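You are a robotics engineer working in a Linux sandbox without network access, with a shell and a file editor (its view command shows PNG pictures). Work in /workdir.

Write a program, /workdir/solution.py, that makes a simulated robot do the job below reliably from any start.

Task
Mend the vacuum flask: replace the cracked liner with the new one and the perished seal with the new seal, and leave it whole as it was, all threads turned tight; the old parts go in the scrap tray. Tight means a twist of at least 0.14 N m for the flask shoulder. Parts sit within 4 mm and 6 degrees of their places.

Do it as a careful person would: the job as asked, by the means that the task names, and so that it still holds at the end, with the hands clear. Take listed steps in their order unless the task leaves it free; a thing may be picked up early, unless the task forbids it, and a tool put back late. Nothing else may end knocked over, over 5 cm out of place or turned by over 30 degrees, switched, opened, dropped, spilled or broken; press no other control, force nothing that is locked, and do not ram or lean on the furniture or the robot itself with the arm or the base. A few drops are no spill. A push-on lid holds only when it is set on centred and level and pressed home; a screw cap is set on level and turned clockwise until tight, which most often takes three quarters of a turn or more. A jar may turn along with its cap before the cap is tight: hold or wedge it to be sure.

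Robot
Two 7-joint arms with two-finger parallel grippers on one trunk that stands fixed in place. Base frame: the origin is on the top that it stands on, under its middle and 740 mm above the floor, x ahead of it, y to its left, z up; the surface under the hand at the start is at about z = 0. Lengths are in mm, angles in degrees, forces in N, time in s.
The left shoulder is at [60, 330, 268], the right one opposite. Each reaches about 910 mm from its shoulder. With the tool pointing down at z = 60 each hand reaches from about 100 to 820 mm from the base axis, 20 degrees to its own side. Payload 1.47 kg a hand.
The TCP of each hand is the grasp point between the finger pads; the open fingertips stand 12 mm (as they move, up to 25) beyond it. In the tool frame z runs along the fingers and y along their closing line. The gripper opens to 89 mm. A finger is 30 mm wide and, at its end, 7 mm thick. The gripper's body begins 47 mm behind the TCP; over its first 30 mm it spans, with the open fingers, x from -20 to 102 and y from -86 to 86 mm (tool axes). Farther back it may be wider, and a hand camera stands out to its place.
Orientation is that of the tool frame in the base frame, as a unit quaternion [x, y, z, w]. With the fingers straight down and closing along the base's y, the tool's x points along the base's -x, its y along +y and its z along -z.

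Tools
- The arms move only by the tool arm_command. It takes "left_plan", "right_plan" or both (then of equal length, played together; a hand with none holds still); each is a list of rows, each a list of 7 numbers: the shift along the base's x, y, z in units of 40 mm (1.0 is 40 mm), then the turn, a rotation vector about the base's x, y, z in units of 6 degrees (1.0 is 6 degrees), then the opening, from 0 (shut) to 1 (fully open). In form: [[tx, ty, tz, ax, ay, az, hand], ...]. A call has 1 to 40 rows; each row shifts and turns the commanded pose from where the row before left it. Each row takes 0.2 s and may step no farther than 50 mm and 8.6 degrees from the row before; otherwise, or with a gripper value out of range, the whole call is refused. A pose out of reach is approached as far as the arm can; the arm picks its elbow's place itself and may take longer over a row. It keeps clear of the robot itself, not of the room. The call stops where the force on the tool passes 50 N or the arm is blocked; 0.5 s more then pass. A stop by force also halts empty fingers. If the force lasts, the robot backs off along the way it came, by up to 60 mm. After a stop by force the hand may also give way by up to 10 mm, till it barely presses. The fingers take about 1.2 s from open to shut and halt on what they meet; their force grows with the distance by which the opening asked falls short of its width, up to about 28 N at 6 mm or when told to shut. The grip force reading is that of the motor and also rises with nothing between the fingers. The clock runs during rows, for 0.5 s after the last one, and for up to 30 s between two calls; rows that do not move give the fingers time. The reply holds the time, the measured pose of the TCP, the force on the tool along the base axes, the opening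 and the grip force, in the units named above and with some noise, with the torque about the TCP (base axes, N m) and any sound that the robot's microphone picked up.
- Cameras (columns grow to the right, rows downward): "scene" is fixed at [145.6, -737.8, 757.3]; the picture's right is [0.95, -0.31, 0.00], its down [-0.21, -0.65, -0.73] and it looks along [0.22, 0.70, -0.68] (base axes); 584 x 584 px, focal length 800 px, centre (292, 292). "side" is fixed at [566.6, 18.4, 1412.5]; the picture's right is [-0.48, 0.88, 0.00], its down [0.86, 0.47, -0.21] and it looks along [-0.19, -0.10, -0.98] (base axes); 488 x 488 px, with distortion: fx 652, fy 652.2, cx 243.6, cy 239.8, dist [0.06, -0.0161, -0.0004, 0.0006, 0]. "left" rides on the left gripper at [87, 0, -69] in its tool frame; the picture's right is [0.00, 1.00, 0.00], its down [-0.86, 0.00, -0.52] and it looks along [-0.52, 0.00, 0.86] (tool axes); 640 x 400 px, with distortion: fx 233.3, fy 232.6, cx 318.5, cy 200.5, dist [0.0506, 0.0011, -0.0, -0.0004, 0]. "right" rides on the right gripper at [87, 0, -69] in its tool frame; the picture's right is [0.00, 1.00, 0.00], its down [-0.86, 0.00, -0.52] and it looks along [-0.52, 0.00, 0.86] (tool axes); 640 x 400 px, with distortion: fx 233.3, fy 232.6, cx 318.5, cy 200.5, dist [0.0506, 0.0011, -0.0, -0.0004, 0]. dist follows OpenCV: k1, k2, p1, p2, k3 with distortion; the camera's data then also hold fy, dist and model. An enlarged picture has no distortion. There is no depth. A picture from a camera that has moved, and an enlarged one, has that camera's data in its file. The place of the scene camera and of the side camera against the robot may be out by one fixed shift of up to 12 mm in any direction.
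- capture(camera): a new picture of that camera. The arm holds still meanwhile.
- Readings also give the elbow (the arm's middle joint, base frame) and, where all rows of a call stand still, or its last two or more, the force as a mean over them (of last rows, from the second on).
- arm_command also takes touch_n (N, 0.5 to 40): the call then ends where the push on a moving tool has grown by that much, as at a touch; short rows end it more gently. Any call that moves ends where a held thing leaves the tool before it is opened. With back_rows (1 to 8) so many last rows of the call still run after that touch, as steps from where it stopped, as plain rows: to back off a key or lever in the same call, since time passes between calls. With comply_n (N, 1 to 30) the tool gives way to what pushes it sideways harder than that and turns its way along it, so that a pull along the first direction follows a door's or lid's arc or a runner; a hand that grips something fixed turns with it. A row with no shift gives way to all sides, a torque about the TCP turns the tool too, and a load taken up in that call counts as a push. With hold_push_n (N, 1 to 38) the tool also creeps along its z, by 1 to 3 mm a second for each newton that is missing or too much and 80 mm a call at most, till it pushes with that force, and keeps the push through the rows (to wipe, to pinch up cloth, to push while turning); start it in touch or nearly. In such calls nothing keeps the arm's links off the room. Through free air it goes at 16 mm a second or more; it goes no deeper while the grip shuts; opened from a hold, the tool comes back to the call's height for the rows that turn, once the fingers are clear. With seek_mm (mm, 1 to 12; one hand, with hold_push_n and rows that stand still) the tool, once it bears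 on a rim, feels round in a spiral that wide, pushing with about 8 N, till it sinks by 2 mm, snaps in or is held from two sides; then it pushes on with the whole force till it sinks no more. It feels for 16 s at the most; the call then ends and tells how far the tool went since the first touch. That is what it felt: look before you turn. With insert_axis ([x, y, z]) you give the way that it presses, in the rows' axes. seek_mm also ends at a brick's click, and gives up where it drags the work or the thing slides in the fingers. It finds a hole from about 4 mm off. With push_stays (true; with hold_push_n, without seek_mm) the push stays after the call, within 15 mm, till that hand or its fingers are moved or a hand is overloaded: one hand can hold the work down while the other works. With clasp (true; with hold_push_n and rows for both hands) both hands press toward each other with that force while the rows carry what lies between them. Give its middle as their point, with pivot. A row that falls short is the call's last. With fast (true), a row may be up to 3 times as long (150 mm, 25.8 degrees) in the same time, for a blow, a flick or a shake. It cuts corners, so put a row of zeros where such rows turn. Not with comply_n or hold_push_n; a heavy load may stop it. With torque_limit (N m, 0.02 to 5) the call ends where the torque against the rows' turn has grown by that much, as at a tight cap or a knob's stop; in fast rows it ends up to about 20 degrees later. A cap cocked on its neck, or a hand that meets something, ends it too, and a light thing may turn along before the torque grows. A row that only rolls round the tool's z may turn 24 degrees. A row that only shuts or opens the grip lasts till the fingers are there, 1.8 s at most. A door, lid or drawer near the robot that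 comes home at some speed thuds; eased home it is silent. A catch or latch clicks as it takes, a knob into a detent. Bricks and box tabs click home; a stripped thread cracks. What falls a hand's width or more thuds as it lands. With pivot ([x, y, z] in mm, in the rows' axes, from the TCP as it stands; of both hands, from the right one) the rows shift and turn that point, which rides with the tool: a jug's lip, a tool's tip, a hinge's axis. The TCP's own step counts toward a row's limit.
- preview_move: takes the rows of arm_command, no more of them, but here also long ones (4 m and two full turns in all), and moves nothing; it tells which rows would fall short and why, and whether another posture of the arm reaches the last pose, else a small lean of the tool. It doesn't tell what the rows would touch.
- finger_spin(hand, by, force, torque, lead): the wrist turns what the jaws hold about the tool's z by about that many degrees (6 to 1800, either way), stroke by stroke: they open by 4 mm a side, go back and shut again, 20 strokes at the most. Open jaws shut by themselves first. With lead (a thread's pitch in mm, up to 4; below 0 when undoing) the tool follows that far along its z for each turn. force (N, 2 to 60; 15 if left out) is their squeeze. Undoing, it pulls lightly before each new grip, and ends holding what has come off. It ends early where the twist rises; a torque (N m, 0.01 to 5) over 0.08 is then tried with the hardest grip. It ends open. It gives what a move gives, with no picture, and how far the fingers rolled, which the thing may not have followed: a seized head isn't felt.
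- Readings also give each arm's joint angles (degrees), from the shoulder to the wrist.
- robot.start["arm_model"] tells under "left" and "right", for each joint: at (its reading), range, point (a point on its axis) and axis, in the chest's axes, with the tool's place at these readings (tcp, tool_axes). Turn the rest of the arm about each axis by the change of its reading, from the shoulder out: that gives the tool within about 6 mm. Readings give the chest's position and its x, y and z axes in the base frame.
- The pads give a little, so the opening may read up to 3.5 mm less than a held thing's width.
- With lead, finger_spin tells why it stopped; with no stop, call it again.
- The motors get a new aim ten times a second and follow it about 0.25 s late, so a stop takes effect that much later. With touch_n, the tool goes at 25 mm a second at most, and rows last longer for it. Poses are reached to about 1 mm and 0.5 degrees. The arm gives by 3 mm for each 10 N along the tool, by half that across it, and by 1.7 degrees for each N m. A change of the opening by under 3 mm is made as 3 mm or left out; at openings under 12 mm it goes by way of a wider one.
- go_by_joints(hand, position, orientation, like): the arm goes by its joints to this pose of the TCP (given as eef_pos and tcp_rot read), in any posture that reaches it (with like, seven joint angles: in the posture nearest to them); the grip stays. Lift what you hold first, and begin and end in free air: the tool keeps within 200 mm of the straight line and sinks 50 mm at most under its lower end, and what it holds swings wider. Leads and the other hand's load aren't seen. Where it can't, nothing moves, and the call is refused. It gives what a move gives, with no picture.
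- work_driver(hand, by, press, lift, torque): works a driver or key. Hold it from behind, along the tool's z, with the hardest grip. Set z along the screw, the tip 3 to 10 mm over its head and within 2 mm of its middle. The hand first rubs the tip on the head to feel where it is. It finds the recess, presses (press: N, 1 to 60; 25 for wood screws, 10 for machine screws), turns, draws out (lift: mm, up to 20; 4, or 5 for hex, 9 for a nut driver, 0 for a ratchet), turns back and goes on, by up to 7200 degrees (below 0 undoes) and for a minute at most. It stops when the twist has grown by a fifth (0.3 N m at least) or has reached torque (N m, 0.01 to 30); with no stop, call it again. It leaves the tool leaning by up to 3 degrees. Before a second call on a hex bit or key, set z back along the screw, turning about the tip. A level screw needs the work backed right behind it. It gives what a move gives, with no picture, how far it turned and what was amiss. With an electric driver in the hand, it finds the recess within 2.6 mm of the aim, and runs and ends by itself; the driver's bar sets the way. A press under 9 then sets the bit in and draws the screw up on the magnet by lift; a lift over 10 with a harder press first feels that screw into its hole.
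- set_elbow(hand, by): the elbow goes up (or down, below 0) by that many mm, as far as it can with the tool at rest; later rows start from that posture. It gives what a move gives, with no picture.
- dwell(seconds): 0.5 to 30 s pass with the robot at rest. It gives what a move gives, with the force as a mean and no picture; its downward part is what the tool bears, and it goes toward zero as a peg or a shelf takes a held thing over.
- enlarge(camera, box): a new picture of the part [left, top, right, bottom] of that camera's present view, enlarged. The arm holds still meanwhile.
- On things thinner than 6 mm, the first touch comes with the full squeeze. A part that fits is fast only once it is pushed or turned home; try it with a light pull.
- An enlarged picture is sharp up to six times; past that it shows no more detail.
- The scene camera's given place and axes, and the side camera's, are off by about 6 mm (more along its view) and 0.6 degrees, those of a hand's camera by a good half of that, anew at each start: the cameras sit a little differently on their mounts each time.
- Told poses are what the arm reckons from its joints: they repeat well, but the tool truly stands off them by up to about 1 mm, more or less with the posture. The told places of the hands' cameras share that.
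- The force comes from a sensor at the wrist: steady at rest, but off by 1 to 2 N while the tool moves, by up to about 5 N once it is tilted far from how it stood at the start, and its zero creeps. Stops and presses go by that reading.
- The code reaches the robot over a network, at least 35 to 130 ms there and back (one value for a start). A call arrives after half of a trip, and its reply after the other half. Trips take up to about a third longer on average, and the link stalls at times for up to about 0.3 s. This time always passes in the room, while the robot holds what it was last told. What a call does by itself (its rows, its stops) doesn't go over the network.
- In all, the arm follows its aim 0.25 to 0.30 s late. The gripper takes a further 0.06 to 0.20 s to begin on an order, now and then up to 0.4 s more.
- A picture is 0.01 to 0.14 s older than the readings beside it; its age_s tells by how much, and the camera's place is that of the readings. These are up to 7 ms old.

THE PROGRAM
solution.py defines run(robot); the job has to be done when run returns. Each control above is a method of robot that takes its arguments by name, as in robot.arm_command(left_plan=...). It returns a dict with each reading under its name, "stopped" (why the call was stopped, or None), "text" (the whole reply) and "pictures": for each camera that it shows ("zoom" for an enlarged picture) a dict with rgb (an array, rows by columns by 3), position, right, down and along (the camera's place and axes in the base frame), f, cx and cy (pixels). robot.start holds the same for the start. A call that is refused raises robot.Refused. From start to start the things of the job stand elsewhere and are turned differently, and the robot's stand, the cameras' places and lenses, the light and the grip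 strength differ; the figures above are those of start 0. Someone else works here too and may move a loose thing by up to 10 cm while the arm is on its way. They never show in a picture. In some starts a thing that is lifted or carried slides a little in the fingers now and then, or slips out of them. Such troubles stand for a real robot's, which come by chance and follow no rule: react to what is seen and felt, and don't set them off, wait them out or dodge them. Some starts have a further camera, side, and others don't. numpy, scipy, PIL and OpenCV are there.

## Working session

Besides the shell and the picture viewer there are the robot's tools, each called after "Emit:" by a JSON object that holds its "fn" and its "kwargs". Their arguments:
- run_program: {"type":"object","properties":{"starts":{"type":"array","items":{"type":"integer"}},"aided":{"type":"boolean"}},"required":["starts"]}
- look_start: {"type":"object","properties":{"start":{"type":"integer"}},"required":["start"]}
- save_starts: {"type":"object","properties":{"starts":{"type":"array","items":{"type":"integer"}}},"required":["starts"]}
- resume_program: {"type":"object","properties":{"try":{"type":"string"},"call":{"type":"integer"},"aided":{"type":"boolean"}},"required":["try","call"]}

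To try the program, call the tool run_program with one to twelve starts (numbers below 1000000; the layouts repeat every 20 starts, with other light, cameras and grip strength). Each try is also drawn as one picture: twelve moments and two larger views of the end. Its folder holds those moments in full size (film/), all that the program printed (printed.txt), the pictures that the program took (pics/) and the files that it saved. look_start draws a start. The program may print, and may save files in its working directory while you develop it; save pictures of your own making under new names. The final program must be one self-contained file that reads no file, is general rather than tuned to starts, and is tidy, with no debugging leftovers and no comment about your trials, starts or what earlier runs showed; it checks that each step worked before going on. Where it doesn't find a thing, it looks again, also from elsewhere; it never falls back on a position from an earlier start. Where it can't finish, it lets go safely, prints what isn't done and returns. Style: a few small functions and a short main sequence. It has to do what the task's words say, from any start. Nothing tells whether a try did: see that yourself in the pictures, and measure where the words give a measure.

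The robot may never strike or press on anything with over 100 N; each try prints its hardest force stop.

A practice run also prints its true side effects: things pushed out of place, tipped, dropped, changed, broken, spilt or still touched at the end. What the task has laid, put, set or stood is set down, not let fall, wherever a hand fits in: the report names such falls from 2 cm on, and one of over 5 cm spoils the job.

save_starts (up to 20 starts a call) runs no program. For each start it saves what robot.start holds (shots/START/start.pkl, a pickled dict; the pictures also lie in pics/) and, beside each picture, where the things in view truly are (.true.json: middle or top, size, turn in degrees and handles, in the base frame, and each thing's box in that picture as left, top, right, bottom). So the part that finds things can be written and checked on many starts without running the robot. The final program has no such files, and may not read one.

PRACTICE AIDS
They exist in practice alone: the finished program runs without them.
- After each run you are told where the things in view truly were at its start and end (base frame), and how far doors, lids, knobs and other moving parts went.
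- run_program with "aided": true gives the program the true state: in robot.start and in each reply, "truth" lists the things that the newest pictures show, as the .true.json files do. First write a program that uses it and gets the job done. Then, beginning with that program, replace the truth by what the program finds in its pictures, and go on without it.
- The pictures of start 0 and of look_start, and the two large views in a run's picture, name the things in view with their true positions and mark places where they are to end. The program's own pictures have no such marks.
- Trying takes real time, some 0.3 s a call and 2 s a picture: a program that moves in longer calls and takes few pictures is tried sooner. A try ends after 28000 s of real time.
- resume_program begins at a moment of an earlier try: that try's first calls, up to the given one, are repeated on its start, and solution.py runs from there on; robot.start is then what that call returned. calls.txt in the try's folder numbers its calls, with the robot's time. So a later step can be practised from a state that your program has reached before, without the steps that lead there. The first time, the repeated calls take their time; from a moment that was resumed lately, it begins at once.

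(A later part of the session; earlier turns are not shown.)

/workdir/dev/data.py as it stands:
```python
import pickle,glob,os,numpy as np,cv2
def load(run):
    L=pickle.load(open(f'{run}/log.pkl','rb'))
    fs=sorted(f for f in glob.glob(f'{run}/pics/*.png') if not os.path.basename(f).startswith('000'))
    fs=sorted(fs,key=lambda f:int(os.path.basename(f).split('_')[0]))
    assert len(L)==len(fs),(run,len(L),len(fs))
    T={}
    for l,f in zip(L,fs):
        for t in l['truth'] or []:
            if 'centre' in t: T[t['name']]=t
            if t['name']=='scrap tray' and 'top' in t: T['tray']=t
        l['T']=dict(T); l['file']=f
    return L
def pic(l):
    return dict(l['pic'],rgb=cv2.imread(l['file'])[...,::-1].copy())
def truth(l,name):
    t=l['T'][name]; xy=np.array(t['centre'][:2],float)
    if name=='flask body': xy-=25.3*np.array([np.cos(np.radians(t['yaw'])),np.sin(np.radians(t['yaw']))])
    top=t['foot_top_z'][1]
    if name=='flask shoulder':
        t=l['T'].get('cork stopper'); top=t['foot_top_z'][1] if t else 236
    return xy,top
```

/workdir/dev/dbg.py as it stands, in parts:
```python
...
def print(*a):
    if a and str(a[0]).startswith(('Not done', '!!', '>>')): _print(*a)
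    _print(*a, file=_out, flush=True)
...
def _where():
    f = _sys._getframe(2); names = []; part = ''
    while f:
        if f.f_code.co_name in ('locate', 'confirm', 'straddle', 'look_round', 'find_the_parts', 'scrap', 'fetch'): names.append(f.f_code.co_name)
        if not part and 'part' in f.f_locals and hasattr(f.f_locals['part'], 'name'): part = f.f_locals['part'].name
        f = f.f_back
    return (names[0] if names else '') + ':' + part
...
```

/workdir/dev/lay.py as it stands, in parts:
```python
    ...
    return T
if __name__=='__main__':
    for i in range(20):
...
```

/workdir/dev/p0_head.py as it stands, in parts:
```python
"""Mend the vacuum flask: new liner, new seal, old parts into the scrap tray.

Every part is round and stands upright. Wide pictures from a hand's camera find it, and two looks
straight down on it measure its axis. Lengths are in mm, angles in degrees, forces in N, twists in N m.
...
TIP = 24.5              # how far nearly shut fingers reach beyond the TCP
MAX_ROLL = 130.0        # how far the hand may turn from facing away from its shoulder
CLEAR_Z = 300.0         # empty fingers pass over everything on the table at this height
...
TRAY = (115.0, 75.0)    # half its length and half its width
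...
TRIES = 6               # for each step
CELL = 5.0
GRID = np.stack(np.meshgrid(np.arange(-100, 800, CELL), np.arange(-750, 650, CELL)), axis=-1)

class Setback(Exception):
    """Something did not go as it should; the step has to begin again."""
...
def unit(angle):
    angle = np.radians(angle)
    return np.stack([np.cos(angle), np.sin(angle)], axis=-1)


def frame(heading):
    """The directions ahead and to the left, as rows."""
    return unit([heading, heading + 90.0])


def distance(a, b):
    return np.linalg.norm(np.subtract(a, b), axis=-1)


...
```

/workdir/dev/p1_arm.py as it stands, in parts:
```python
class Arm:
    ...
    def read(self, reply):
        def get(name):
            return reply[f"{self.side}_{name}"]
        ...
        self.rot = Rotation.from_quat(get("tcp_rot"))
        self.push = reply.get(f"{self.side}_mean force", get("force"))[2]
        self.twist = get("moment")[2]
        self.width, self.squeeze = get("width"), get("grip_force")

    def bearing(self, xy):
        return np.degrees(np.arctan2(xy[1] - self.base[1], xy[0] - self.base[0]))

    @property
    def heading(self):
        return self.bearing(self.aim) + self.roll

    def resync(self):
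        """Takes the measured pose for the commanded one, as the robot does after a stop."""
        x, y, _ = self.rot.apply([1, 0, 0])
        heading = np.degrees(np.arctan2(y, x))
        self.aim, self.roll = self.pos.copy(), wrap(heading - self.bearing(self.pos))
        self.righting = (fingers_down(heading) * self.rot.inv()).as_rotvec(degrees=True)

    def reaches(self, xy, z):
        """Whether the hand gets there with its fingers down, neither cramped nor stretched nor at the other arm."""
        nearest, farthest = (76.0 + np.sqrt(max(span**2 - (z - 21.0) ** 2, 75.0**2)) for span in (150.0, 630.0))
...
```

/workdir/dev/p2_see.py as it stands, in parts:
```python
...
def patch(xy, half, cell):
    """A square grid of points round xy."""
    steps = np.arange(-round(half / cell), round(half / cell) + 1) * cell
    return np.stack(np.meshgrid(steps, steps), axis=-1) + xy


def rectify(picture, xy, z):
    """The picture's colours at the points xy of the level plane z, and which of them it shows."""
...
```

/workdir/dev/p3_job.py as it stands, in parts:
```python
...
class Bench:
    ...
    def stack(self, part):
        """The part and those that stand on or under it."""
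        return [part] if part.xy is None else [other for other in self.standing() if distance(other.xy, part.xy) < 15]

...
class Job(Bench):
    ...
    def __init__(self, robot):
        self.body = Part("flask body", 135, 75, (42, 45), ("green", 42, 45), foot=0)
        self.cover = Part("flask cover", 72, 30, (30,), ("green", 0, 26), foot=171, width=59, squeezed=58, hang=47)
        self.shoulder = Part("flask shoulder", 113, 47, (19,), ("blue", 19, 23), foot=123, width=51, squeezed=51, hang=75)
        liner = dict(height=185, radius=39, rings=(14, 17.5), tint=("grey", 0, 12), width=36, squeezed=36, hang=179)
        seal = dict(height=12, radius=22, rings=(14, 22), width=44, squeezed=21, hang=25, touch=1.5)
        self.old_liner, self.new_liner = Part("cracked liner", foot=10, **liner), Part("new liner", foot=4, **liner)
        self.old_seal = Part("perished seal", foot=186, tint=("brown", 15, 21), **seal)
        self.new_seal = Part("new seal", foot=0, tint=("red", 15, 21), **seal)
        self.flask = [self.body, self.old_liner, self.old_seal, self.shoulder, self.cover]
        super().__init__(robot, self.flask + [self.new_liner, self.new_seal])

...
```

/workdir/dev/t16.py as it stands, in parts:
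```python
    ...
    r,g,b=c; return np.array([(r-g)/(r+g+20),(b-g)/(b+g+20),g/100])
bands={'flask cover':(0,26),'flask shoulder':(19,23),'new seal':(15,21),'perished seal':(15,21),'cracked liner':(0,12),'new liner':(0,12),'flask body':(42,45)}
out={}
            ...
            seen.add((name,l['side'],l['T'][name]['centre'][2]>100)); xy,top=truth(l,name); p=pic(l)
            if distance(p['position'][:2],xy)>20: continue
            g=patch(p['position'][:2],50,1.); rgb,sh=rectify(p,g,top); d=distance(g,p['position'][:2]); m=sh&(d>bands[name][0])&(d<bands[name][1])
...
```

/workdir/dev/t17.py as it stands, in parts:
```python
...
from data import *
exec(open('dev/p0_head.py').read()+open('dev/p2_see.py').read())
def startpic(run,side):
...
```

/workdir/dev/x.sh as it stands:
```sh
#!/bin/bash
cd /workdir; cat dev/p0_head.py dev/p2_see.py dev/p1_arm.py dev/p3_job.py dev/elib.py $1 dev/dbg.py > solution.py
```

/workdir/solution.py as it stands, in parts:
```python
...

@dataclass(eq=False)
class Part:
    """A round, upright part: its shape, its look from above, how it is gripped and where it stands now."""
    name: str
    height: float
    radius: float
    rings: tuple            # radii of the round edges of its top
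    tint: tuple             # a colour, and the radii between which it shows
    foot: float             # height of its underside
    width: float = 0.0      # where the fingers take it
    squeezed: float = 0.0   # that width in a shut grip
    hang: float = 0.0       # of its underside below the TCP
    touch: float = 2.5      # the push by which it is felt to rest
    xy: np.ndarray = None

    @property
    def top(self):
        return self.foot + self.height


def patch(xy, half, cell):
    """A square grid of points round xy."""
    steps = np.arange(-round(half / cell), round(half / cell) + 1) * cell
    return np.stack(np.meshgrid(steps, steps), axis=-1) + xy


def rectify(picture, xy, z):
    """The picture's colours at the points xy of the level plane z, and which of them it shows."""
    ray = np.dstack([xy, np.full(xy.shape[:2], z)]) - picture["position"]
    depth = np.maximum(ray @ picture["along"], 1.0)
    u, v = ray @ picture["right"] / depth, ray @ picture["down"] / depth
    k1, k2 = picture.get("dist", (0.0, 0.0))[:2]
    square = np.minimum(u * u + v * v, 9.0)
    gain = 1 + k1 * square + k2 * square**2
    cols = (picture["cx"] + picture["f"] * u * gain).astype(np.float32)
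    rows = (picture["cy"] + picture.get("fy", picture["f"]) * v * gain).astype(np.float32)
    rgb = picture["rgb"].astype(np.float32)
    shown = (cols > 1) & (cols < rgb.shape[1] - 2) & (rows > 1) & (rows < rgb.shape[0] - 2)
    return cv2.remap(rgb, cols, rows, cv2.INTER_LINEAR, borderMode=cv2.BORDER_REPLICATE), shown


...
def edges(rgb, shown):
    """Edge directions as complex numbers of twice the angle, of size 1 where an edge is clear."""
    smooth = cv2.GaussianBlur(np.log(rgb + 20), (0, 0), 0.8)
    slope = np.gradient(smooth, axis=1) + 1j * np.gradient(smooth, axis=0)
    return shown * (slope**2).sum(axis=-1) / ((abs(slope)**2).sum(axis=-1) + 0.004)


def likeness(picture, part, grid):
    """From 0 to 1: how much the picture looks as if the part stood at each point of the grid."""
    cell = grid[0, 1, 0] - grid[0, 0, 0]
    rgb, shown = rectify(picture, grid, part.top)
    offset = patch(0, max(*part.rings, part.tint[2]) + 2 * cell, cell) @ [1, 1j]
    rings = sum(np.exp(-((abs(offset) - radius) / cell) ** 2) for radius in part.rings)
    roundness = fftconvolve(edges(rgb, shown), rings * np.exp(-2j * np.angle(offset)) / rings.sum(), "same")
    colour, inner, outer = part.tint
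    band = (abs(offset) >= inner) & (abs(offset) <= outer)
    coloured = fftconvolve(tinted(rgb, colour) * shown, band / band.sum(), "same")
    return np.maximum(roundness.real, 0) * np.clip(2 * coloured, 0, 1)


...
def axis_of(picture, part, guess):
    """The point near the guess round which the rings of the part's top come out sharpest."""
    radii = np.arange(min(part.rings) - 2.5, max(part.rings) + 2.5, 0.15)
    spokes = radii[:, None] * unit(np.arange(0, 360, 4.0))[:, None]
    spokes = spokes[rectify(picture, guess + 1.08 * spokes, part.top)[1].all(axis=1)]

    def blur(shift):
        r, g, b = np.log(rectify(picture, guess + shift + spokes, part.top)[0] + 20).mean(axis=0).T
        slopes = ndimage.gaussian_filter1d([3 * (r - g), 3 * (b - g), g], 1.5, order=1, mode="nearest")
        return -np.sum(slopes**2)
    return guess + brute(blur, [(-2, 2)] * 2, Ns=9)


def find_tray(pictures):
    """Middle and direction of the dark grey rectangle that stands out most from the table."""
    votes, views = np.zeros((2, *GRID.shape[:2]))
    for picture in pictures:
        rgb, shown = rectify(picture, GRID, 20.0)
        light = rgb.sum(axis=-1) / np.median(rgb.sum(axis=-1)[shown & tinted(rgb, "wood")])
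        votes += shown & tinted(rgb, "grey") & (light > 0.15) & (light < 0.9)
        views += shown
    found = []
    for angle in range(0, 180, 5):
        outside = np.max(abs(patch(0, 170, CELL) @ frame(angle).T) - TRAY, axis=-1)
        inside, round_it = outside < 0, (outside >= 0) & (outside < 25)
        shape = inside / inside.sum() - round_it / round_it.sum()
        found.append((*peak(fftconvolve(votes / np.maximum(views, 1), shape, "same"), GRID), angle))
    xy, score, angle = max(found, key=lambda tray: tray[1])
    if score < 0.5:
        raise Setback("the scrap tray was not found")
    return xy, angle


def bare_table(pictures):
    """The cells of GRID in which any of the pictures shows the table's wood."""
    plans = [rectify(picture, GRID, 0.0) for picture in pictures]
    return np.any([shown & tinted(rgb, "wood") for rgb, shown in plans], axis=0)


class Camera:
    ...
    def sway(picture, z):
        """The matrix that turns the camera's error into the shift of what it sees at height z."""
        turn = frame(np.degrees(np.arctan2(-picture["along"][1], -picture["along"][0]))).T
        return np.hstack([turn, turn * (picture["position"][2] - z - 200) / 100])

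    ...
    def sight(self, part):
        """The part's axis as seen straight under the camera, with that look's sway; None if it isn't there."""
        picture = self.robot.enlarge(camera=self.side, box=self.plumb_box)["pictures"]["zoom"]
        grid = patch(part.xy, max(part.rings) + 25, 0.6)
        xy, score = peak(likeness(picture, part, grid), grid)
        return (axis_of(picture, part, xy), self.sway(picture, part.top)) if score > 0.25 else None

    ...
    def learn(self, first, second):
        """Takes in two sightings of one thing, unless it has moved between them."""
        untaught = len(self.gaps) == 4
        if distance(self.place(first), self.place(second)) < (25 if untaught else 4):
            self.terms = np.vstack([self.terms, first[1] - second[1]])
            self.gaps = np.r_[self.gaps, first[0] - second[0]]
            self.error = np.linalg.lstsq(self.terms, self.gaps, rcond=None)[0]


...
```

View /tmp/m.png

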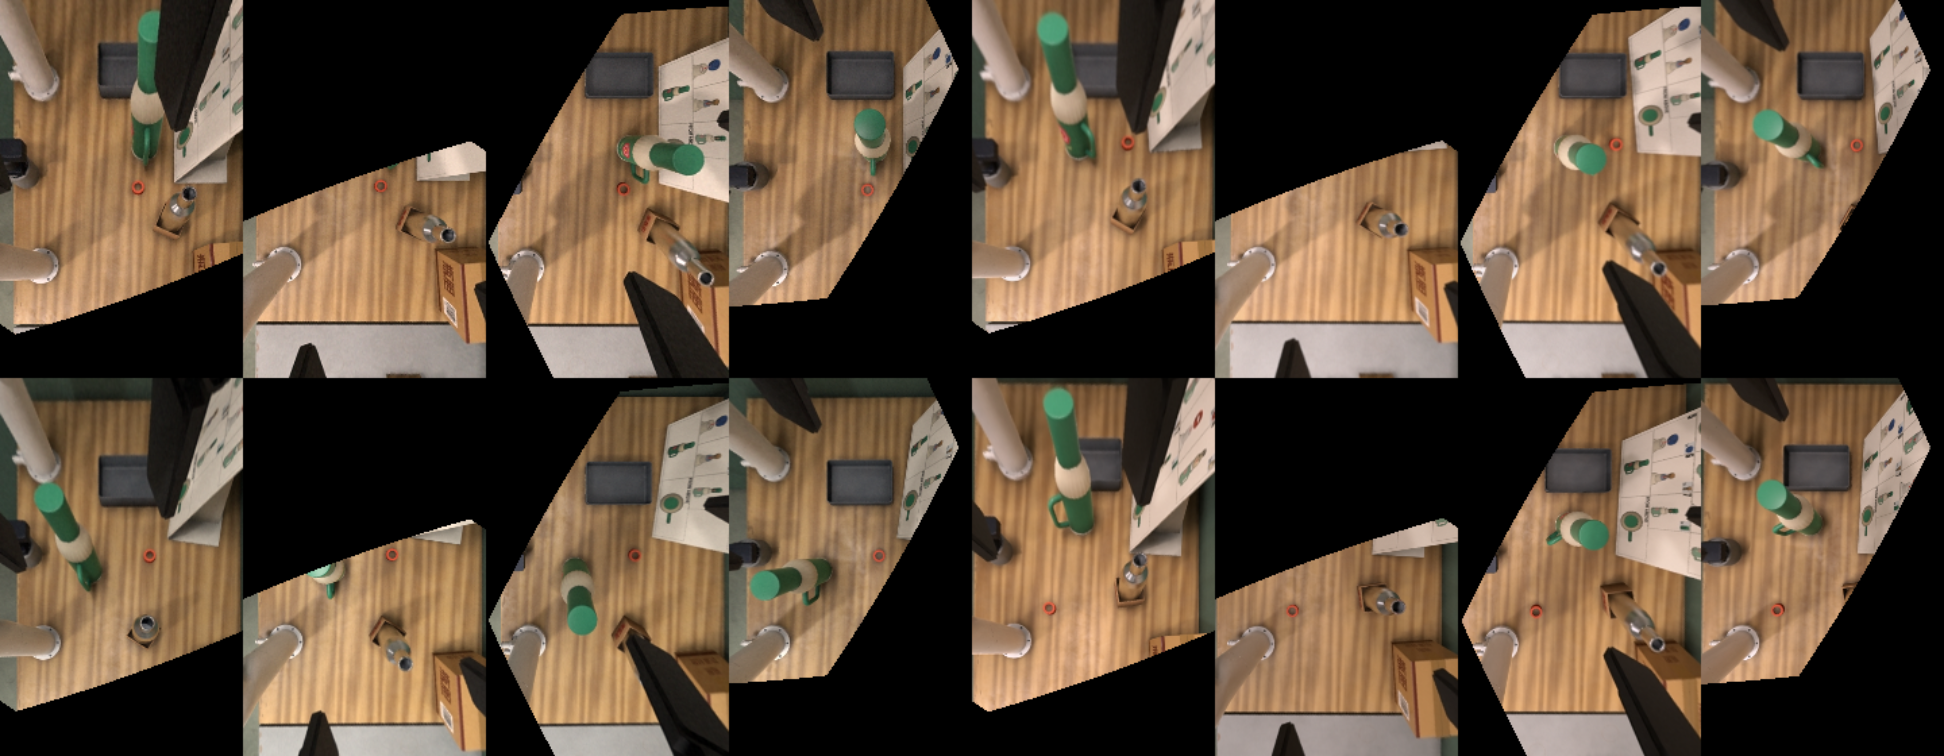

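```bash
cd /workdir; cat >> dev/data.py <<'EOF'
import json
def startpic(run,side):
    p=json.load(open(f'{run}/pics/000_{side}.json')); p={k:np.array(v) if isinstance(v,list) else v for k,v in p.items()}
    p['rgb']=cv2.imread(f'{run}/pics/000_{side}.png')[...,::-1]; return p
EOF
cat > dev/t18.py <<'EOF'
import sys,glob,json; sys.path.insert(0,'dev')
from data import *
exec(open('dev/p0_head.py').read()+open('dev/p2_see.py').read())
def wood(p):
    rgb,sh=rectify(p,patch([350,0],300,10.),0); return np.median(rgb[sh],axis=0)
tiles=[]
for s in sys.argv[1:]:
    run='runs/'+s; L=load(run); seen=set()
    for l in L:
        k,name=l['tag'].split(':')
        if k in('locate','straddle') and name in l['T'] and name!='flask cover':
            xy,top=truth(l,name); key=(l['tag'],top>150 if 'shoulder' in name else 0)
            if key in seen: continue
            seen.add(key); gain=np.array([150,116,81])/wood(startpic(run,l['side']))
            rgb,sh=rectify(pic(l),patch(xy,50,.5),top); im=np.ascontiguousarray(np.clip(rgb*gain*sh[...,None],0,255).astype(np.uint8)[::-1])
            cv2.putText(im,f"{s[9:]} {l['tag']}",(3,14),0,.4,(255,255,0)); tiles.append(im)
n=8; tiles=tiles[:40]; tiles+= [tiles[0]*0]*(-len(tiles)%n)
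cv2.imwrite('/tmp/m.png',np.vstack([np.hstack(tiles[i:i+n]) for i in range(0,len(tiles),n)])[...,::-1])
EOF
python dev/t18.py 033_start{11,10,4,7}
```

```text
(no output)
```

View /tmp/m.png

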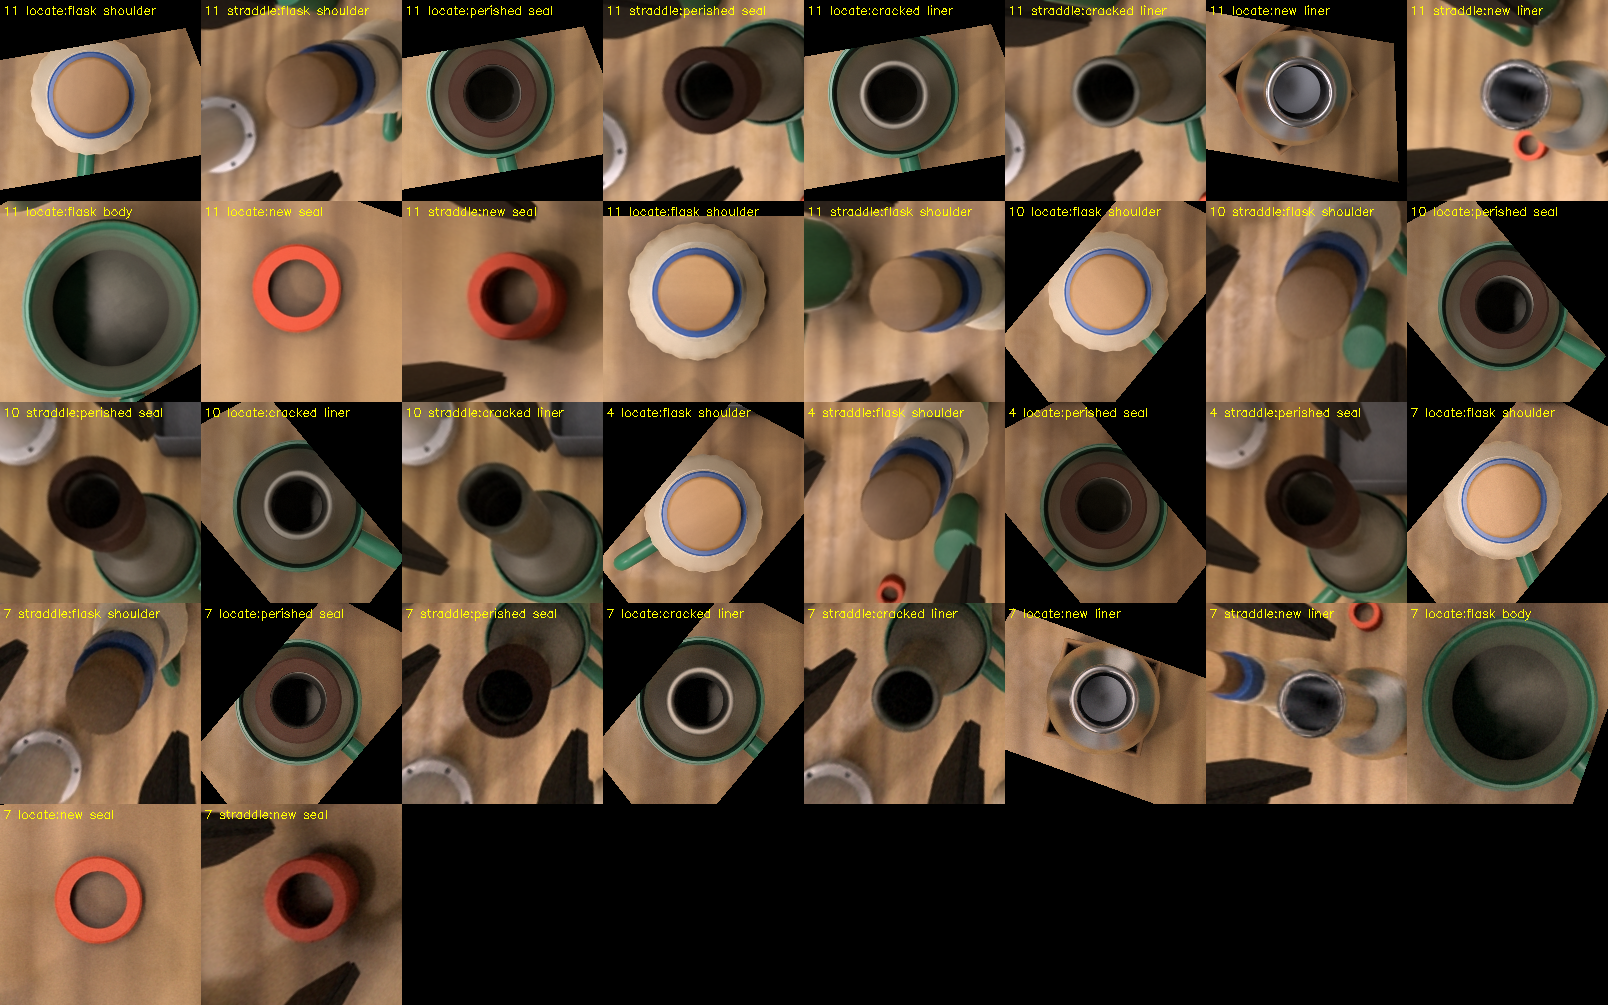

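```bash
cd /workdir; cat > dev/p2_see.py <<'EOF'


def patch(xy, half, cell):
    """A square grid of points round xy."""
    steps = np.arange(-round(half / cell), round(half / cell) + 1) * cell
    return np.stack(np.meshgrid(steps, steps), axis=-1) + xy


def rectify(picture, xy, z):
    """The picture's colours at the points xy of the level plane z, and which of them it shows."""
    ray = np.dstack([xy, np.full(xy.shape[:2], z)]) - picture["position"]
    depth = np.maximum(ray @ picture["along"], 1.0)
    u, v = ray @ picture["right"] / depth, ray @ picture["down"] / depth
    k1, k2 = picture.get("dist", (0.0, 0.0))[:2]
    square = np.minimum(u * u + v * v, 9.0)
    gain = 1 + k1 * square + k2 * square**2
    cols = (picture["cx"] + picture["f"] * u * gain).astype(np.float32)
    rows = (picture["cy"] + picture.get("fy", picture["f"]) * v * gain).astype(np.float32)
    rgb = picture["rgb"].astype(np.float32)
    shown = (cols > 1) & (cols < rgb.shape[1] - 2) & (rows > 1) & (rows < rgb.shape[0] - 2)
    return cv2.remap(rgb, cols, rows, cv2.INTER_LINEAR, borderMode=cv2.BORDER_REPLICATE), shown


def hues(rgb):
    """How much redder and how much bluer than green a colour is."""
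    r, g, b = np.moveaxis(rgb, -1, 0)
    return (r - g) / (r + g + 20), (b - g) / (b + g + 20)


def tinted(rgb, colour):
    """Where a colour-balanced picture has this colour."""
    redder, bluer = hues(rgb)
    return {"green": (redder < -0.04) & (bluer < 0.03), "red": redder > 0.27, "blue": bluer > 0.08,
            "brown": (abs(redder - 0.18) < 0.09) & (bluer > -0.15) & (rgb[..., 1] < 85),
            "wood": (abs(redder - 0.12) < 0.055) & (abs(bluer + 0.15) < 0.075),
            "grey": (abs(redder) < 0.07) & (abs(bluer) < 0.11)}[colour]


def edges(rgb, shown):
    """Edge directions as complex numbers of twice the angle, of size 1 where an edge is clear."""
    smooth = cv2.GaussianBlur(np.log(rgb + 20), (0, 0), 0.8)
    slope = np.gradient(smooth, axis=1) + 1j * np.gradient(smooth, axis=0)
    return shown * (slope**2).sum(axis=-1) / ((abs(slope)**2).sum(axis=-1) + 0.004)


def likeness(picture, part, grid, coloured=True):
    """From 0 to 1: how much the picture looks as if the part stood at each point of the grid."""
    cell = grid[0, 1, 0] - grid[0, 0, 0]
    rgb, shown = rectify(picture, grid, part.top)
    offset = patch(0, max(*part.rings, part.tint[2]) + 2 * cell, cell) @ [1, 1j]
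    rings = sum(np.exp(-((abs(offset) - radius) / cell) ** 2) for radius in part.rings)
    roundness = fftconvolve(edges(rgb, shown), rings * np.exp(-2j * np.angle(offset)) / rings.sum(), "same")
    colour, inner, outer = part.tint
    band = (abs(offset) >= inner) & (abs(offset) <= outer)
    share = fftconvolve(tinted(rgb, colour) * shown, band / band.sum(), "same") if coloured else 1.0
    return np.maximum(roundness.real, 0) * np.clip(2 * share, 0, 1)


def peak(score, grid):
    best = np.unravel_index(np.argmax(score), score.shape)
    return grid[best], score[best]


def axis_of(picture, part, guess):
    """The point near the guess round which the rings of the part's top come out sharpest."""
    radii = np.arange(min(part.rings) - 2.5, max(part.rings) + 2.5, 0.15)
    spokes = radii[:, None] * unit(np.arange(0, 360, 4.0))[:, None]
    spokes = spokes[rectify(picture, guess + 1.08 * spokes, part.top)[1].all(axis=1)]

    def blur(shift):
        r, g, b = np.log(rectify(picture, guess + shift + spokes, part.top)[0] + 20).mean(axis=0).T
        slopes = ndimage.gaussian_filter1d([3 * (r - g), 3 * (b - g), g], 1.5, order=1, mode="nearest")
        return -np.sum(slopes**2)
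    return guess + brute(blur, [(-2, 2)] * 2, Ns=9) if len(spokes) > 30 else guess


def outline(picture, seal, guess):
    """The middle of a seal's outline, and how far its hole is off that: toward the low side, if it is cocked."""
    grid = patch(guess, 30, 0.25)
    redder, out = hues(cv2.GaussianBlur(rectify(picture, grid, seal.top)[0], (0, 0), 1.5))[0], distance(grid, guess)
    level = (np.percentile(redder[abs(out - 18) < 2], 70) + np.median(redder[abs(out - 27) < 2])) / 2
    ring = ndimage.binary_opening((redder > level) & (out < 28), np.ones((7, 7)))
    whole = ndimage.binary_fill_holes(ring)
    if not (whole & ~ring).any():
        return guess, np.zeros(2)
    middle = grid[whole].mean(axis=0)
    return middle, grid[whole & ~ring].mean(axis=0) - middle


def find_tray(pictures, near=None):
    """Middle and direction of the dark grey rectangle that stands out most from the table."""
    votes, views = np.zeros((2, *GRID.shape[:2]))
    for picture in pictures:
        rgb, shown = rectify(picture, GRID, 20.0)
        votes += shown & tinted(rgb, "grey") & (abs(rgb[..., 1] - 75) < 45)
        views += shown
    found, possible = [], distance(GRID, [350, 0]) < 450 if near is None else distance(GRID, near) < 150
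    for angle in range(0, 180, 5):
        outside = np.max(abs(patch(0, 170, CELL) @ frame(angle).T) - TRAY, axis=-1)
        inside, round_it = outside < 0, (outside >= 0) & (outside < 25)
        shape = inside / inside.sum() - round_it / round_it.sum()
        found.append((*peak(fftconvolve(votes / np.maximum(views, 1), shape, "same") * possible, GRID), angle))
    xy, score, angle = max(found, key=lambda tray: tray[1])
    if score < 0.45:
        raise Setback("the scrap tray was not found")
    return xy, angle


def bare_table(pictures):
    """The cells of GRID in which any of the pictures shows the table's wood."""
    plans = [rectify(picture, GRID, 0.0) for picture in pictures]
    woods = [ndimage.binary_opening(shown & tinted(rgb, "wood"), np.ones((3, 3))) for rgb, shown in plans]
    return np.any(woods, axis=0)


class Camera:
    """A hand's camera. It takes its colour balance from the table's wood, and it learns how far it is
    off its told place from seeing one point at two headings."""

    def __init__(self, robot, side, pos, rot):
        self.robot, self.side = robot, side
        told = robot.start["pictures"][side]
        table, shown = rectify(told, patch([350, 0], 300, 10.0), 0.0)
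        self.balance = WOOD / np.median(table[shown], axis=0)
        self.ahead, _, self.above = rot.inv().apply(told["position"] - pos) * [1, -1, -1]
        plumb = rot.apply([0, 0, 1])
        row = told["cy"] + told["f"] * (plumb @ told["down"]) / (plumb @ told["along"])
        self.plumb_box = [int(told["cx"] - 96), max(int(row - 60), 0), int(told["cx"] + 96), int(row + 60)]
        self.error = np.zeros(4)    # ahead and left at 200 mm under the camera, and their growth per 100 mm
        self.terms, self.gaps = np.diag([0.03, 0.03, 0.4, 0.4]), np.zeros(4)

    @staticmethod
    def sway(picture, z):
        """The matrix that turns the camera's error into the shift of what it sees at height z."""
        turn = frame(angle_of(-picture["along"])).T
        return np.hstack([turn, turn * (picture["position"][2] - z - 200) / 100])

    def balanced(self, picture):
        return {**picture, "rgb": picture["rgb"] * self.balance}

    def wide(self):
        picture = self.balanced(self.robot.capture(camera=self.side)["pictures"][self.side])
        shift = self.sway(picture, picture["position"][2] - 200) @ self.error
        return {**picture, "position": picture["position"] - np.r_[shift, 0]}

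    def sight(self, part):
        """The part's axis as seen straight under the camera, with that look's sway; None if it isn't there."""
        picture = self.balanced(self.robot.enlarge(camera=self.side, box=self.plumb_box)["pictures"]["zoom"])
        grid = patch(part.xy, max(part.rings) + 25, 0.6)
        xy, score = peak(likeness(picture, part, grid), grid)
        if score < 0.2:
            return None
        middle, part.cant = outline(picture, part, xy) if part.soft and part.foot > 100 else (xy, np.zeros(2))
        return middle if part.steep else axis_of(picture, part, xy), self.sway(picture, part.top)

    def place(self, sighting):
        return sighting[0] - sighting[1] @ self.error

    def learn(self, first, second):
        """Takes in two sightings of one thing, unless it has moved between them."""
        untaught = len(self.gaps) == 4
        if distance(self.place(first), self.place(second)) < (25 if untaught else 4):
            self.terms = np.vstack([self.terms, first[1] - second[1]])
            self.gaps = np.r_[self.gaps, first[0] - second[0]]
            self.error = np.linalg.lstsq(self.terms, self.gaps, rcond=None)[0]
EOF
python - <<'EOF'
s=open('dev/p0_head.py').read()
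s=s.replace('''CELL = 5.0
''','''WOOD = np.array([150.0, 116.0, 81.0])   # the table's colour in a balanced picture
CELL = 5.0
''')
s=s.replace('''def frame(heading):''','''def angle_of(vector):
    return np.degrees(np.arctan2(vector[1], vector[0]))


def frame(heading):''')
s=s.replace('''    xy: np.ndarray = None
''','''    soft: bool = False      # a rubber ring
    xy: np.ndarray = None
    cant: tuple = (0, 0)    # how far a ring's hole is seen off its middle: 1 mm for about 13 degrees of tilt
''')
s=s.rstrip('\n')+'''

    @property
    def steep(self):
        return np.hypot(*self.cant) > 1.7
'''
open('dev/p0_head.py','w').write(s)
EOF
cat > dev/t19.py <<'EOF'
import sys,glob,json; sys.path.insert(0,'dev')
from data import *
exec(open('dev/p0_head.py').read()+open('dev/p2_see.py').read())
np.set_printoptions(precision=2,suppress=True,linewidth=220)
src=open('dev/p3_job.py').read(); a=src.index('        self.body = Part'); b=src.index('        self.flask = [')
class J: pass
self=J(); import textwrap; exec(textwrap.dedent(src[a:b])); P={p.name:p for p in vars(self).values()}
for n in ('new seal','perished seal'): P[n].soft=True
def wood(p):
    rgb,sh=rectify(p,patch([350,0],300,10.),0); return np.median(rgb[sh],axis=0)
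def bal(run,l):
    p=pic(l); return dict(p,rgb=p['rgb']*WOOD/wood(startpic(run,l['side'])))
if __name__=='__main__':
  out={}
  for s in sys.argv[1:]:
    run='runs/'+s; L=load(run)
    sv=[bal(run,l) for l in L[:4]]
    if s.startswith('033'):
        _pk=peak; sc=[]
        def peak(a,b):
            r=_pk(a,b); sc.append(r[1]); return r
        try: print(s,'tray',find_tray(sv),round(max(sc),2),L[0]['T']['tray']['top'] if 'tray' in L[0]['T'] else L[3]['T']['tray']['top'])
        except Setback: print(s,'no tray',max(sc))
        peak=_pk
    for l in L:
        k,name=l['tag'].split(':')
        if k in('locate','straddle','confirm') and name in l['T']:
            xy,top=truth(l,name); part=P[name]; part.foot=top-part.height if l['T'][name]['tilt']<3 or not part.soft else 186
            p=bal(run,l); tilt=l['T'][name]['tilt']
            if k=='straddle':
                if distance(l['pos'][:2],xy)>10: continue
                g=patch(xy,110,1.); S=likeness(p,part,g,False)
                near=(S*(distance(g,xy)<10)).max(); far=max((S*(distance(g,xy+r*unit(a))<10)).max() for a in range(0,360,30) for r in (35,60))
                out.setdefault(('straddle',name),[]).append((near,far,tilt))
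            else:
                if distance(p['position'][:2],xy)>22: continue
                g=patch(p['position'][:2],max(part.rings)+25,.6); q,v=peak(likeness(p,part,g),g)
                cant=0
                if part.soft and part.foot>100: m,c=outline(p,part,q); cant=np.hypot(*c)
                out.setdefault(('sight',name),[]).append((v,cant,tilt,distance(q,xy)))
  for k,v in sorted(out.items()):
    v=np.array(v); v=v[np.argsort(v[:,0])]; print(k,len(v))
    for j in range(v.shape[1]): print('    ',v[:14,j],'max',v[:,j].max().round(2))
    if k[0]=='sight' and 'seal' in k[1]: print('   cant by tilt',[(int(t),round(float(c),1)) for t,c in sorted(zip(v[:,2],v[:,1])) if c>0.42 or t>0])
EOF
python dev/t19.py 033_start{0,1,2,3,4,5,7,9,10,11} 047_start7
```

```text
Traceback (most recent call last):
  File "/workdir/dev/t19.py", line 7, in <module>
    self=J(); import textwrap; exec(textwrap.dedent(src[a:b])); P={p.name:p for p in vars(self).values()}
                               ~~~~^^^^^^^^^^^^^^^^^^^^^^^^^^^
  File "<string>", line 1, in <module>
NameError: name 'Part' is not defined
```

```bash
cd /workdir; python - <<'EOF'
s=open('dev/p0_head.py').read()
s=s[:s.index("\n\n    @property\n    def steep")]
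s+='''


@dataclass(eq=False)
class Part:
    """A round, upright part: its shape, its look from above, how it is gripped and where it stands now."""
    name: str
    height: float
    radius: float
    rings: tuple            # radii of the round edges of its top
    tint: tuple             # a colour, and the radii between which it shows
    foot: float             # height of its underside
    width: float = 0.0      # where the fingers take it
    squeezed: float = 0.0   # that width in a shut grip
    hang: float = 0.0       # of its underside below the TCP
    soft: bool = False      # a rubber ring
    xy: np.ndarray = None
    cant: tuple = (0, 0)    # how far a ring's hole is seen off its middle: 1 mm for about 13 degrees of tilt

    @property
    def top(self):
        return self.foot + self.height

    @property
    def steep(self):
        return np.hypot(*self.cant) > 1.7
'''
open('dev/p0_head.py','w').write(s)
s=open('dev/p3_job.py').read()
s=s.replace("hang=25, touch=1.5)","hang=25, soft=True)")
open('dev/p3_job.py','w').write(s)
EOF
python dev/t19.py 033_start{0,1,2,3,4,5,7,9,10,11} 047_start7
```

```text
033_start0 tray (array([390., 155.]), 175) 0.77 [383.0, 150.0, 4.0]
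033_start1 tray (array([385., 250.]), 175) 0.69 [383.0, 250.0, 4.0]
033_start2 tray (array([290., 250.]), 175) 0.76 [283.0, 250.0, 4.0]
033_start3 tray (array([385., 155.]), 175) 0.76 [383.0, 150.0, 4.0]
033_start4 tray (array([340., 300.]), 175) 0.7 [333.0, 300.0, 4.0]
033_start5 tray (array([290., 245.]), 0) 0.8 [283.0, 250.0, 4.0]
033_start7 tray (array([385., 155.]), 0) 0.78 [383.0, 150.0, 4.0]
033_start9 tray (array([390., 360.]), 175) 0.61 [383.0, 350.0, 4.0]
033_start10 tray (array([390., 355.]), 175) 0.7 [383.0, 350.0, 4.0]
033_start11 tray (array([390., 150.]), 5) 0.74 [383.0, 150.0, 4.0]Traceback (most recent call last):
  File "/workdir/dev/t19.py", line 17, in <module>
    sv=[bal(run,l) for l in L[:4]]
        ~~~^^^^^^^
  File "/workdir/dev/t19.py", line 12, in bal
    p=pic(l); return dict(p,rgb=p['rgb']*WOOD/wood(startpic(run,l['side'])))
                                                   ~~~~~~~~^^^^^^^^^^^^^^^
  File "/workdir/dev/data.py", line 25, in startpic
    p=json.load(open(f'{run}/pics/000_{side}.json')); p={k:np.array(v) if isinstance(v,list) else v for k,v in p.items()}
                ~~~~^^^^^^^^^^^^^^^^^^^^^^^^^^^^^^^
FileNotFoundError: [Errno 2] No such file or directory: 'runs/047_start7/pics/000_right.json'
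```

```bash
cd /workdir; sed -i "s|def startpic(run,side):|def startpic(run,side):\n    if not os.path.exists(f'{run}/pics/000_{side}.json'): run='runs/033_'+run.split('_')[-1]|" dev/data.py; python dev/t19.py 033_start{0,1,2,3,4,5,7,9,10,11} 047_start7 | tail -n +11
```

```text
('sight', 'cracked liner') 68
     [0.62 0.66 0.72 0.74 0.74 0.75 0.75 0.75 0.76 0.77 0.77 0.78 0.78 0.78] max 0.95
     [0. 0. 0. 0. 0. 0. 0. 0. 0. 0. 0. 0. 0. 0.] max 0.0
     [0. 0. 0. 0. 0. 0. 0. 0. 0. 0. 0. 0. 0. 0.] max 0.0
     [3.08 4.07 3.98 2.28 0.54 2.34 2.02 2.3  2.61 1.77 2.16 2.56 2.11 2.36] max 6.12
('sight', 'flask body') 4
     [0.61 0.61 0.75 0.79] max 0.79
     [0. 0. 0. 0.] max 0.0
     [0. 0. 0. 0.] max 0.0
     [2.21 1.1  6.78 6.67] max 6.78
('sight', 'flask cover') 38
     [0.44 0.47 0.49 0.49 0.52 0.53 0.57 0.6  0.6  0.6  0.61 0.61 0.61 0.62] max 0.88
     [0. 0. 0. 0. 0. 0. 0. 0. 0. 0. 0. 0. 0. 0.] max 0.0
     [0. 0. 0. 0. 0. 0. 0. 0. 0. 0. 0. 0. 0. 0.] max 0.0
     [4.23 6.51 1.49 2.22 4.34 2.7  3.04 3.35 3.55 2.42 1.53 3.32 7.28 6.24] max 8.19
('sight', 'flask shoulder') 34
     [0.63 0.65 0.65 0.66 0.77 0.78 0.79 0.8  0.8  0.81 0.85 0.86 0.86 0.86] max 0.94
     [0. 0. 0. 0. 0. 0. 0. 0. 0. 0. 0. 0. 0. 0.] max 0.0
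     [0. 0. 0. 0. 0. 0. 0. 0. 0. 0. 0. 0. 0. 0.] max 0.0
     [5.52 3.89 4.65 3.16 2.69 0.32 6.11 2.73 8.22 0.57 6.52 2.84 7.09 0.81] max 8.22
('sight', 'new liner') 18
     [0.8  0.8  0.81 0.81 0.81 0.82 0.82 0.82 0.82 0.83 0.83 0.83 0.84 0.84] max 0.88
     [0. 0. 0. 0. 0. 0. 0. 0. 0. 0. 0. 0. 0. 0.] max 0.0
     [0. 0. 0. 0. 0. 0. 0. 0. 0. 0. 0. 0. 0. 0.] max 0.0
     [0.67 0.22 0.42 0.2  4.55 1.97 1.3  1.4  0.98 5.6  3.39 2.39 2.73 2.78] max 6.31
('sight', 'new seal') 31
     [0.33 0.34 0.35 0.35 0.35 0.36 0.37 0.37 0.37 0.37 0.39 0.4  0.81 0.81] max 0.91
     [3.13 3.17 2.71 2.73 2.77 2.91 2.63 2.57 2.62 2.68 2.55 2.56 1.04 1.21] max 3.17
     [65. 65. 65. 65. 65. 65. 65. 65. 65. 65. 65. 65. 18. 18.] max 65.0
     [2.9  3.08 0.22 2.73 1.24 8.79 7.41 5.46 7.42 5.57 5.53 5.19 0.81 2.94] max 8.79
   cant by tilt [(18, 1.0), (18, 1.2), (65, 2.6), (65, 2.6), (65, 2.6), (65, 2.6), (65, 2.6), (65, 2.7), (65, 2.7), (65, 2.7), (65, 2.8), (65, 2.9), (65, 3.1), (65, 3.2)]
('sight', 'perished seal') 64
     [0.4  0.44 0.47 0.52 0.52 0.52 0.52 0.52 0.53 0.54 0.54 0.55 0.56 0.59] max 0.86
     [1.2  0.08 1.9  3.49 3.68 0.42 3.52 3.5  3.49 3.55 3.39 2.58 3.54 2.81] max 3.68
     [ 0.  0.  0. 45. 45.  0. 45. 45. 45. 45. 40. 40. 40. 40.] max 45.0
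     [7.47 3.22 4.4  0.71 0.92 4.32 1.08 0.64 0.92 0.57 1.53 1.5  0.98 1.03] max 7.47
   cant by tilt [(0, 0.4), (0, 0.4), (0, 0.5), (0, 0.5), (0, 0.5), (0, 0.6), (0, 0.7), (0, 0.8), (0, 1.1), (0, 1.2), (0, 1.9), (40, 2.6), (40, 2.8), (40, 3.4), (40, 3.5), (45, 3.5), (45, 3.5), (45, 3.5), (45, 3.5), (45, 3.5), (45, 3.7)]
('straddle', 'cracked liner') 15
     [0.6  0.74 0.75 0.76 0.76 0.76 0.77 0.78 0.78 0.78 0.79 0.79 0.81 0.85] max 0.86
     [0.33 0.34 0.34 0.34 0.34 0.34 0.27 0.3  0.3  0.39 0.27 0.3  0.32 0.31] max 0.39
     [0. 0. 0. 0. 0. 0. 0. 0. 0. 0. 0. 0. 0. 0.] max 0.0
('straddle', 'flask cover') 11
     [0.4  0.42 0.46 0.48 0.51 0.56 0.59 0.67 0.7  0.71 0.72] max 0.72
     [0.23 0.25 0.22 0.21 0.23 0.21 0.26 0.25 0.29 0.3  0.19] max 0.3
     [0. 0. 0. 0. 0. 0. 0. 0. 0. 0. 0.] max 0.0
('straddle', 'flask shoulder') 11
     [0.44 0.47 0.48 0.52 0.55 0.59 0.6  0.62 0.62 0.62 0.65] max 0.65
     [0.38 0.37 0.36 0.32 0.41 0.32 0.32 0.38 0.32 0.46 0.5 ] max 0.5
     [0. 0. 0. 0. 0. 0. 0. 0. 0. 0. 0.] max 0.0
('straddle', 'new liner') 2
     [0.63 0.68] max 0.68
     [0.34 0.32] max 0.34
     [0. 0.] max 0.0
('straddle', 'new seal') 8
     [0.23 0.61 0.73 0.73 0.75 0.78 0.79 0.79] max 0.79
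     [0.38 0.4  0.21 0.24 0.18 0.17 0.21 0.17] max 0.4
     [65. 18.  0.  0.  0.  0.  0.  0.] max 65.0
('straddle', 'perished seal') 28
     [0.39 0.39 0.4  0.4  0.43 0.48 0.6  0.63 0.63 0.64 0.65 0.66 0.66 0.66] max 0.77
     [0.31 0.33 0.33 0.33 0.32 0.42 0.42 0.17 0.2  0.37 0.39 0.37 0.37 0.39] max 0.46
     [40. 45. 45. 45. 40.  0.  0.  0.  0.  0.  0.  0.  0.  0.] max 45.0
```

```bash
cd /workdir; python - <<'EOF'
s=open('dev/p2_see.py').read()
s=s.replace("""    level = (np.percentile(redder[abs(out - 18) < 2], 70) + np.median(redder[abs(out - 27) < 2])) / 2
""","""    level = 0.75 * np.percentile(redder[abs(out - 18) < 2], 60)
""")
open('dev/p2_see.py','w').write(s)
s=open('dev/t19.py').read()
a=s.index("                g=patch(xy,110,1.)"); b=s.index("            else:\n")
s=s[:a]+"""                g=patch(xy,90,1.); R=likeness(p,part,g,False); C=likeness(p,part,g); n=distance(g,xy)<10; f=distance(g,xy)>14
                out.setdefault(('straddle',name),[]).append([S[n].max()/S[f].max() for S in (C,R+C,R)]+[C[n].max(),tilt])
"""+s[b:]
s=s.replace("if s.startswith('033')","if 0").replace("v[:14,j]","v[:9,j]").replace("for j in range(v.shape[1])","for j in range(v.shape[1]*(k[0]!='sight'))")
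open('dev/t19.py','w').write(s)
EOF
python dev/t19.py 033_start{0,1,2,3,4,5,7,9,10,11} 047_start7
```

```text
('sight', 'cracked liner') 68
('sight', 'flask body') 4
('sight', 'flask cover') 38
('sight', 'flask shoulder') 34
('sight', 'new liner') 18
('sight', 'new seal') 31
   cant by tilt [(18, 1.0), (18, 1.4), (65, 2.6), (65, 2.6), (65, 2.6), (65, 2.6), (65, 2.6), (65, 2.7), (65, 2.7), (65, 2.7), (65, 2.8), (65, 3.0), (65, 3.2), (65, 3.3)]
('sight', 'perished seal') 64
   cant by tilt [(0, 1.2), (40, 4.2), (40, 4.3), (40, 4.3), (40, 4.6), (45, 4.7), (45, 4.8), (45, 4.8), (45, 4.8), (45, 4.8), (45, 4.8)]
('straddle', 'cracked liner') 15
     [0.64 0.67 0.67 0.71 0.72 0.73 0.77 0.85 0.89] max 2.76
     [1.55 1.22 1.17 1.49 1.55 1.53 1.32 1.3  1.67] max 2.76
     [2.48 1.97 1.95 2.31 2.35 2.38 1.97 1.91 2.38] max 2.69
     [0.17 0.26 0.26 0.19 0.2  0.2  0.29 0.33 0.25] max 0.86
     [0. 0. 0. 0. 0. 0. 0. 0. 0.] max 0.0
('straddle', 'flask cover') 11
     [1.62 1.73 1.85 2.16 2.22 2.38 2.4  2.92 2.99] max 4.27
     [1.62 1.73 1.85 2.16 2.22 2.38 2.4  2.92 2.99] max 4.27
     [1.62 1.21 1.85 1.97 2.18 2.32 2.4  2.35 2.15] max 3.85
     [0.42 0.4  0.46 0.51 0.48 0.56 0.7  0.71 0.59] max 0.72
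     [0. 0. 0. 0. 0. 0. 0. 0. 0.] max 0.0
('straddle', 'flask shoulder') 11
     [0.58 0.58 0.73 0.88 0.97 0.98 1.01 1.08 1.35] max 3.22
     [0.91 0.96 0.82 0.86 0.98 0.96 1.05 1.   1.16] max 1.5
     [1.08 1.16 0.88 0.85 1.   1.16 0.84 0.98 1.04] max 1.16
     [0.2  0.17 0.26 0.27 0.35 0.29 0.39 0.3  0.3 ] max 0.39
     [0. 0. 0. 0. 0. 0. 0. 0. 0.] max 0.0
('straddle', 'new liner') 2
     [2.12 2.15] max 2.15
     [2.11 2.15] max 2.15
     [1.86 2.13] max 2.13
     [0.63 0.68] max 0.68
     [0. 0.] max 0.0
('straddle', 'new seal') 8
     [0.86 1.33 1.39 1.49 1.8  2.54 2.94 4.12] max 4.12
     [0.83 1.33 1.39 1.49 1.76 2.47 2.56 2.43] max 2.56
     [0.62 1.33 1.39 1.49 1.69 2.28 2.26 1.52] max 2.28
     [0.18 0.79 0.73 0.73 0.75 0.79 0.78 0.61] max 0.79
     [65.  0.  0.  0.  0.  0.  0. 18.] max 65.0
('straddle', 'perished seal') 28
     [1.27 1.35 1.37 1.67 1.81 1.81 1.84 1.98 1.99] max 4.83
     [1.27 1.35 1.37 1.67 1.58 1.45 1.57 1.72 1.72] max 3.09
     [1.27 1.35 1.37 1.41 1.2  1.17 1.28 1.21 1.2 ] max 2.42
     [0.7  0.66 0.67 0.6  0.4  0.39 0.43 0.4  0.39] max 0.77
     [ 0.  0.  0.  0. 45. 40. 40. 45. 45.] max 45.0
```

```bash
cd /workdir; python - <<'EOF'
s=open('dev/t19.py').read()
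a=s.index("                g=patch(xy,90,1.)"); b=s.index("            else:\n")
s=s[:a]+"""                g=patch(xy,130,1.); R=likeness(p,part,g,False); C=likeness(p,part,g); S=R+C; d=distance(g,xy)
                q,v=peak(S,g)
                out.setdefault(('straddle',name),[]).append([-distance(q,xy),S[d<25].max()/S[d>25].max(),S[d<25].max(),S[d>35].max(),tilt])
"""+s[b:]
s=s.replace("            else:\n","            elif 0:\n")
open('dev/t20.py','w').write(s)
EOF
python dev/t20.py 033_start{0,1,2,3,4,5,7,9,10,11} 047_start7
```

```text
('straddle', 'cracked liner') 15
     [-8.06 -5.39 -4.12 -4.12 -4.12 -4.   -4.   -3.61 -3.16] max -2.0
     [1.57 2.01 1.42 1.41 1.59 2.18 1.41 1.22 1.33] max 2.58
     [1.2  1.72 0.85 0.84 0.94 1.61 0.84 0.94 0.82] max 1.72
     [0.77 0.86 0.6  0.6  0.59 0.74 0.59 0.77 0.61] max 0.86
     [0. 0. 0. 0. 0. 0. 0. 0. 0.] max 0.0
('straddle', 'flask cover') 11
     [-9.49 -9.43 -8.49 -5.39 -5.39 -5.39 -5.1  -4.   -3.61] max -1.0
     [2.47 2.05 1.8  2.71 4.27 3.41 2.67 2.4  2.16] max 4.27
     [0.97 0.84 0.8  1.12 1.45 1.34 1.19 1.39 1.03] max 1.45
     [0.32 0.32 0.45 0.3  0.33 0.39 0.44 0.35 0.41] max 0.49
     [0. 0. 0. 0. 0. 0. 0. 0. 0.] max 0.0
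('straddle', 'flask shoulder') 11
     [-13.42 -13.04 -13.04 -12.73 -12.08 -11.66 -11.18 -10.63 -10.3 ] max -5.39
     [1.85 1.66 1.57 1.75 1.97 1.88 2.02 2.08 1.88] max 2.08
     [0.9  0.79 0.81 0.92 0.99 0.87 1.02 0.98 0.82] max 1.02
     [0.49 0.48 0.51 0.52 0.5  0.4  0.51 0.47 0.44] max 0.52
     [0. 0. 0. 0. 0. 0. 0. 0. 0.] max 0.0
('straddle', 'new liner') 2
     [-5. -3.] max -3.0
     [1.88 1.88] max 1.88
     [1.36 1.26] max 1.36
     [0.73 0.67] max 0.73
     [0. 0.] max 0.0
('straddle', 'new seal') 8
     [-39.41  -5.39  -5.    -4.24  -3.16  -3.    -3.    -2.83] max -2.83
     [0.99 2.43 4.23 4.79 5.72 5.12 7.56 4.09] max 7.56
     [0.49 1.23 1.58 1.45 1.49 1.56 1.59 1.45] max 1.59
     [0.5  0.51 0.26 0.22 0.26 0.3  0.21 0.24] max 0.51
     [65. 18.  0.  0.  0.  0.  0.  0.] max 65.0
('straddle', 'perished seal') 28
     [-8.06 -6.4  -6.32 -6.08 -5.39 -5.   -4.24 -4.12 -4.12] max -1.0
     [2.31 2.97 2.72 1.52 2.07 3.76 4.43 2.8  2.99] max 4.43
     [1.19 1.33 1.39 0.96 1.35 1.26 1.25 1.32 1.49] max 1.54
     [0.52 0.21 0.26 0.63 0.23 0.34 0.28 0.47 0.46] max 0.63
     [0. 0. 0. 0. 0. 0. 0. 0. 0.] max 45.0
```

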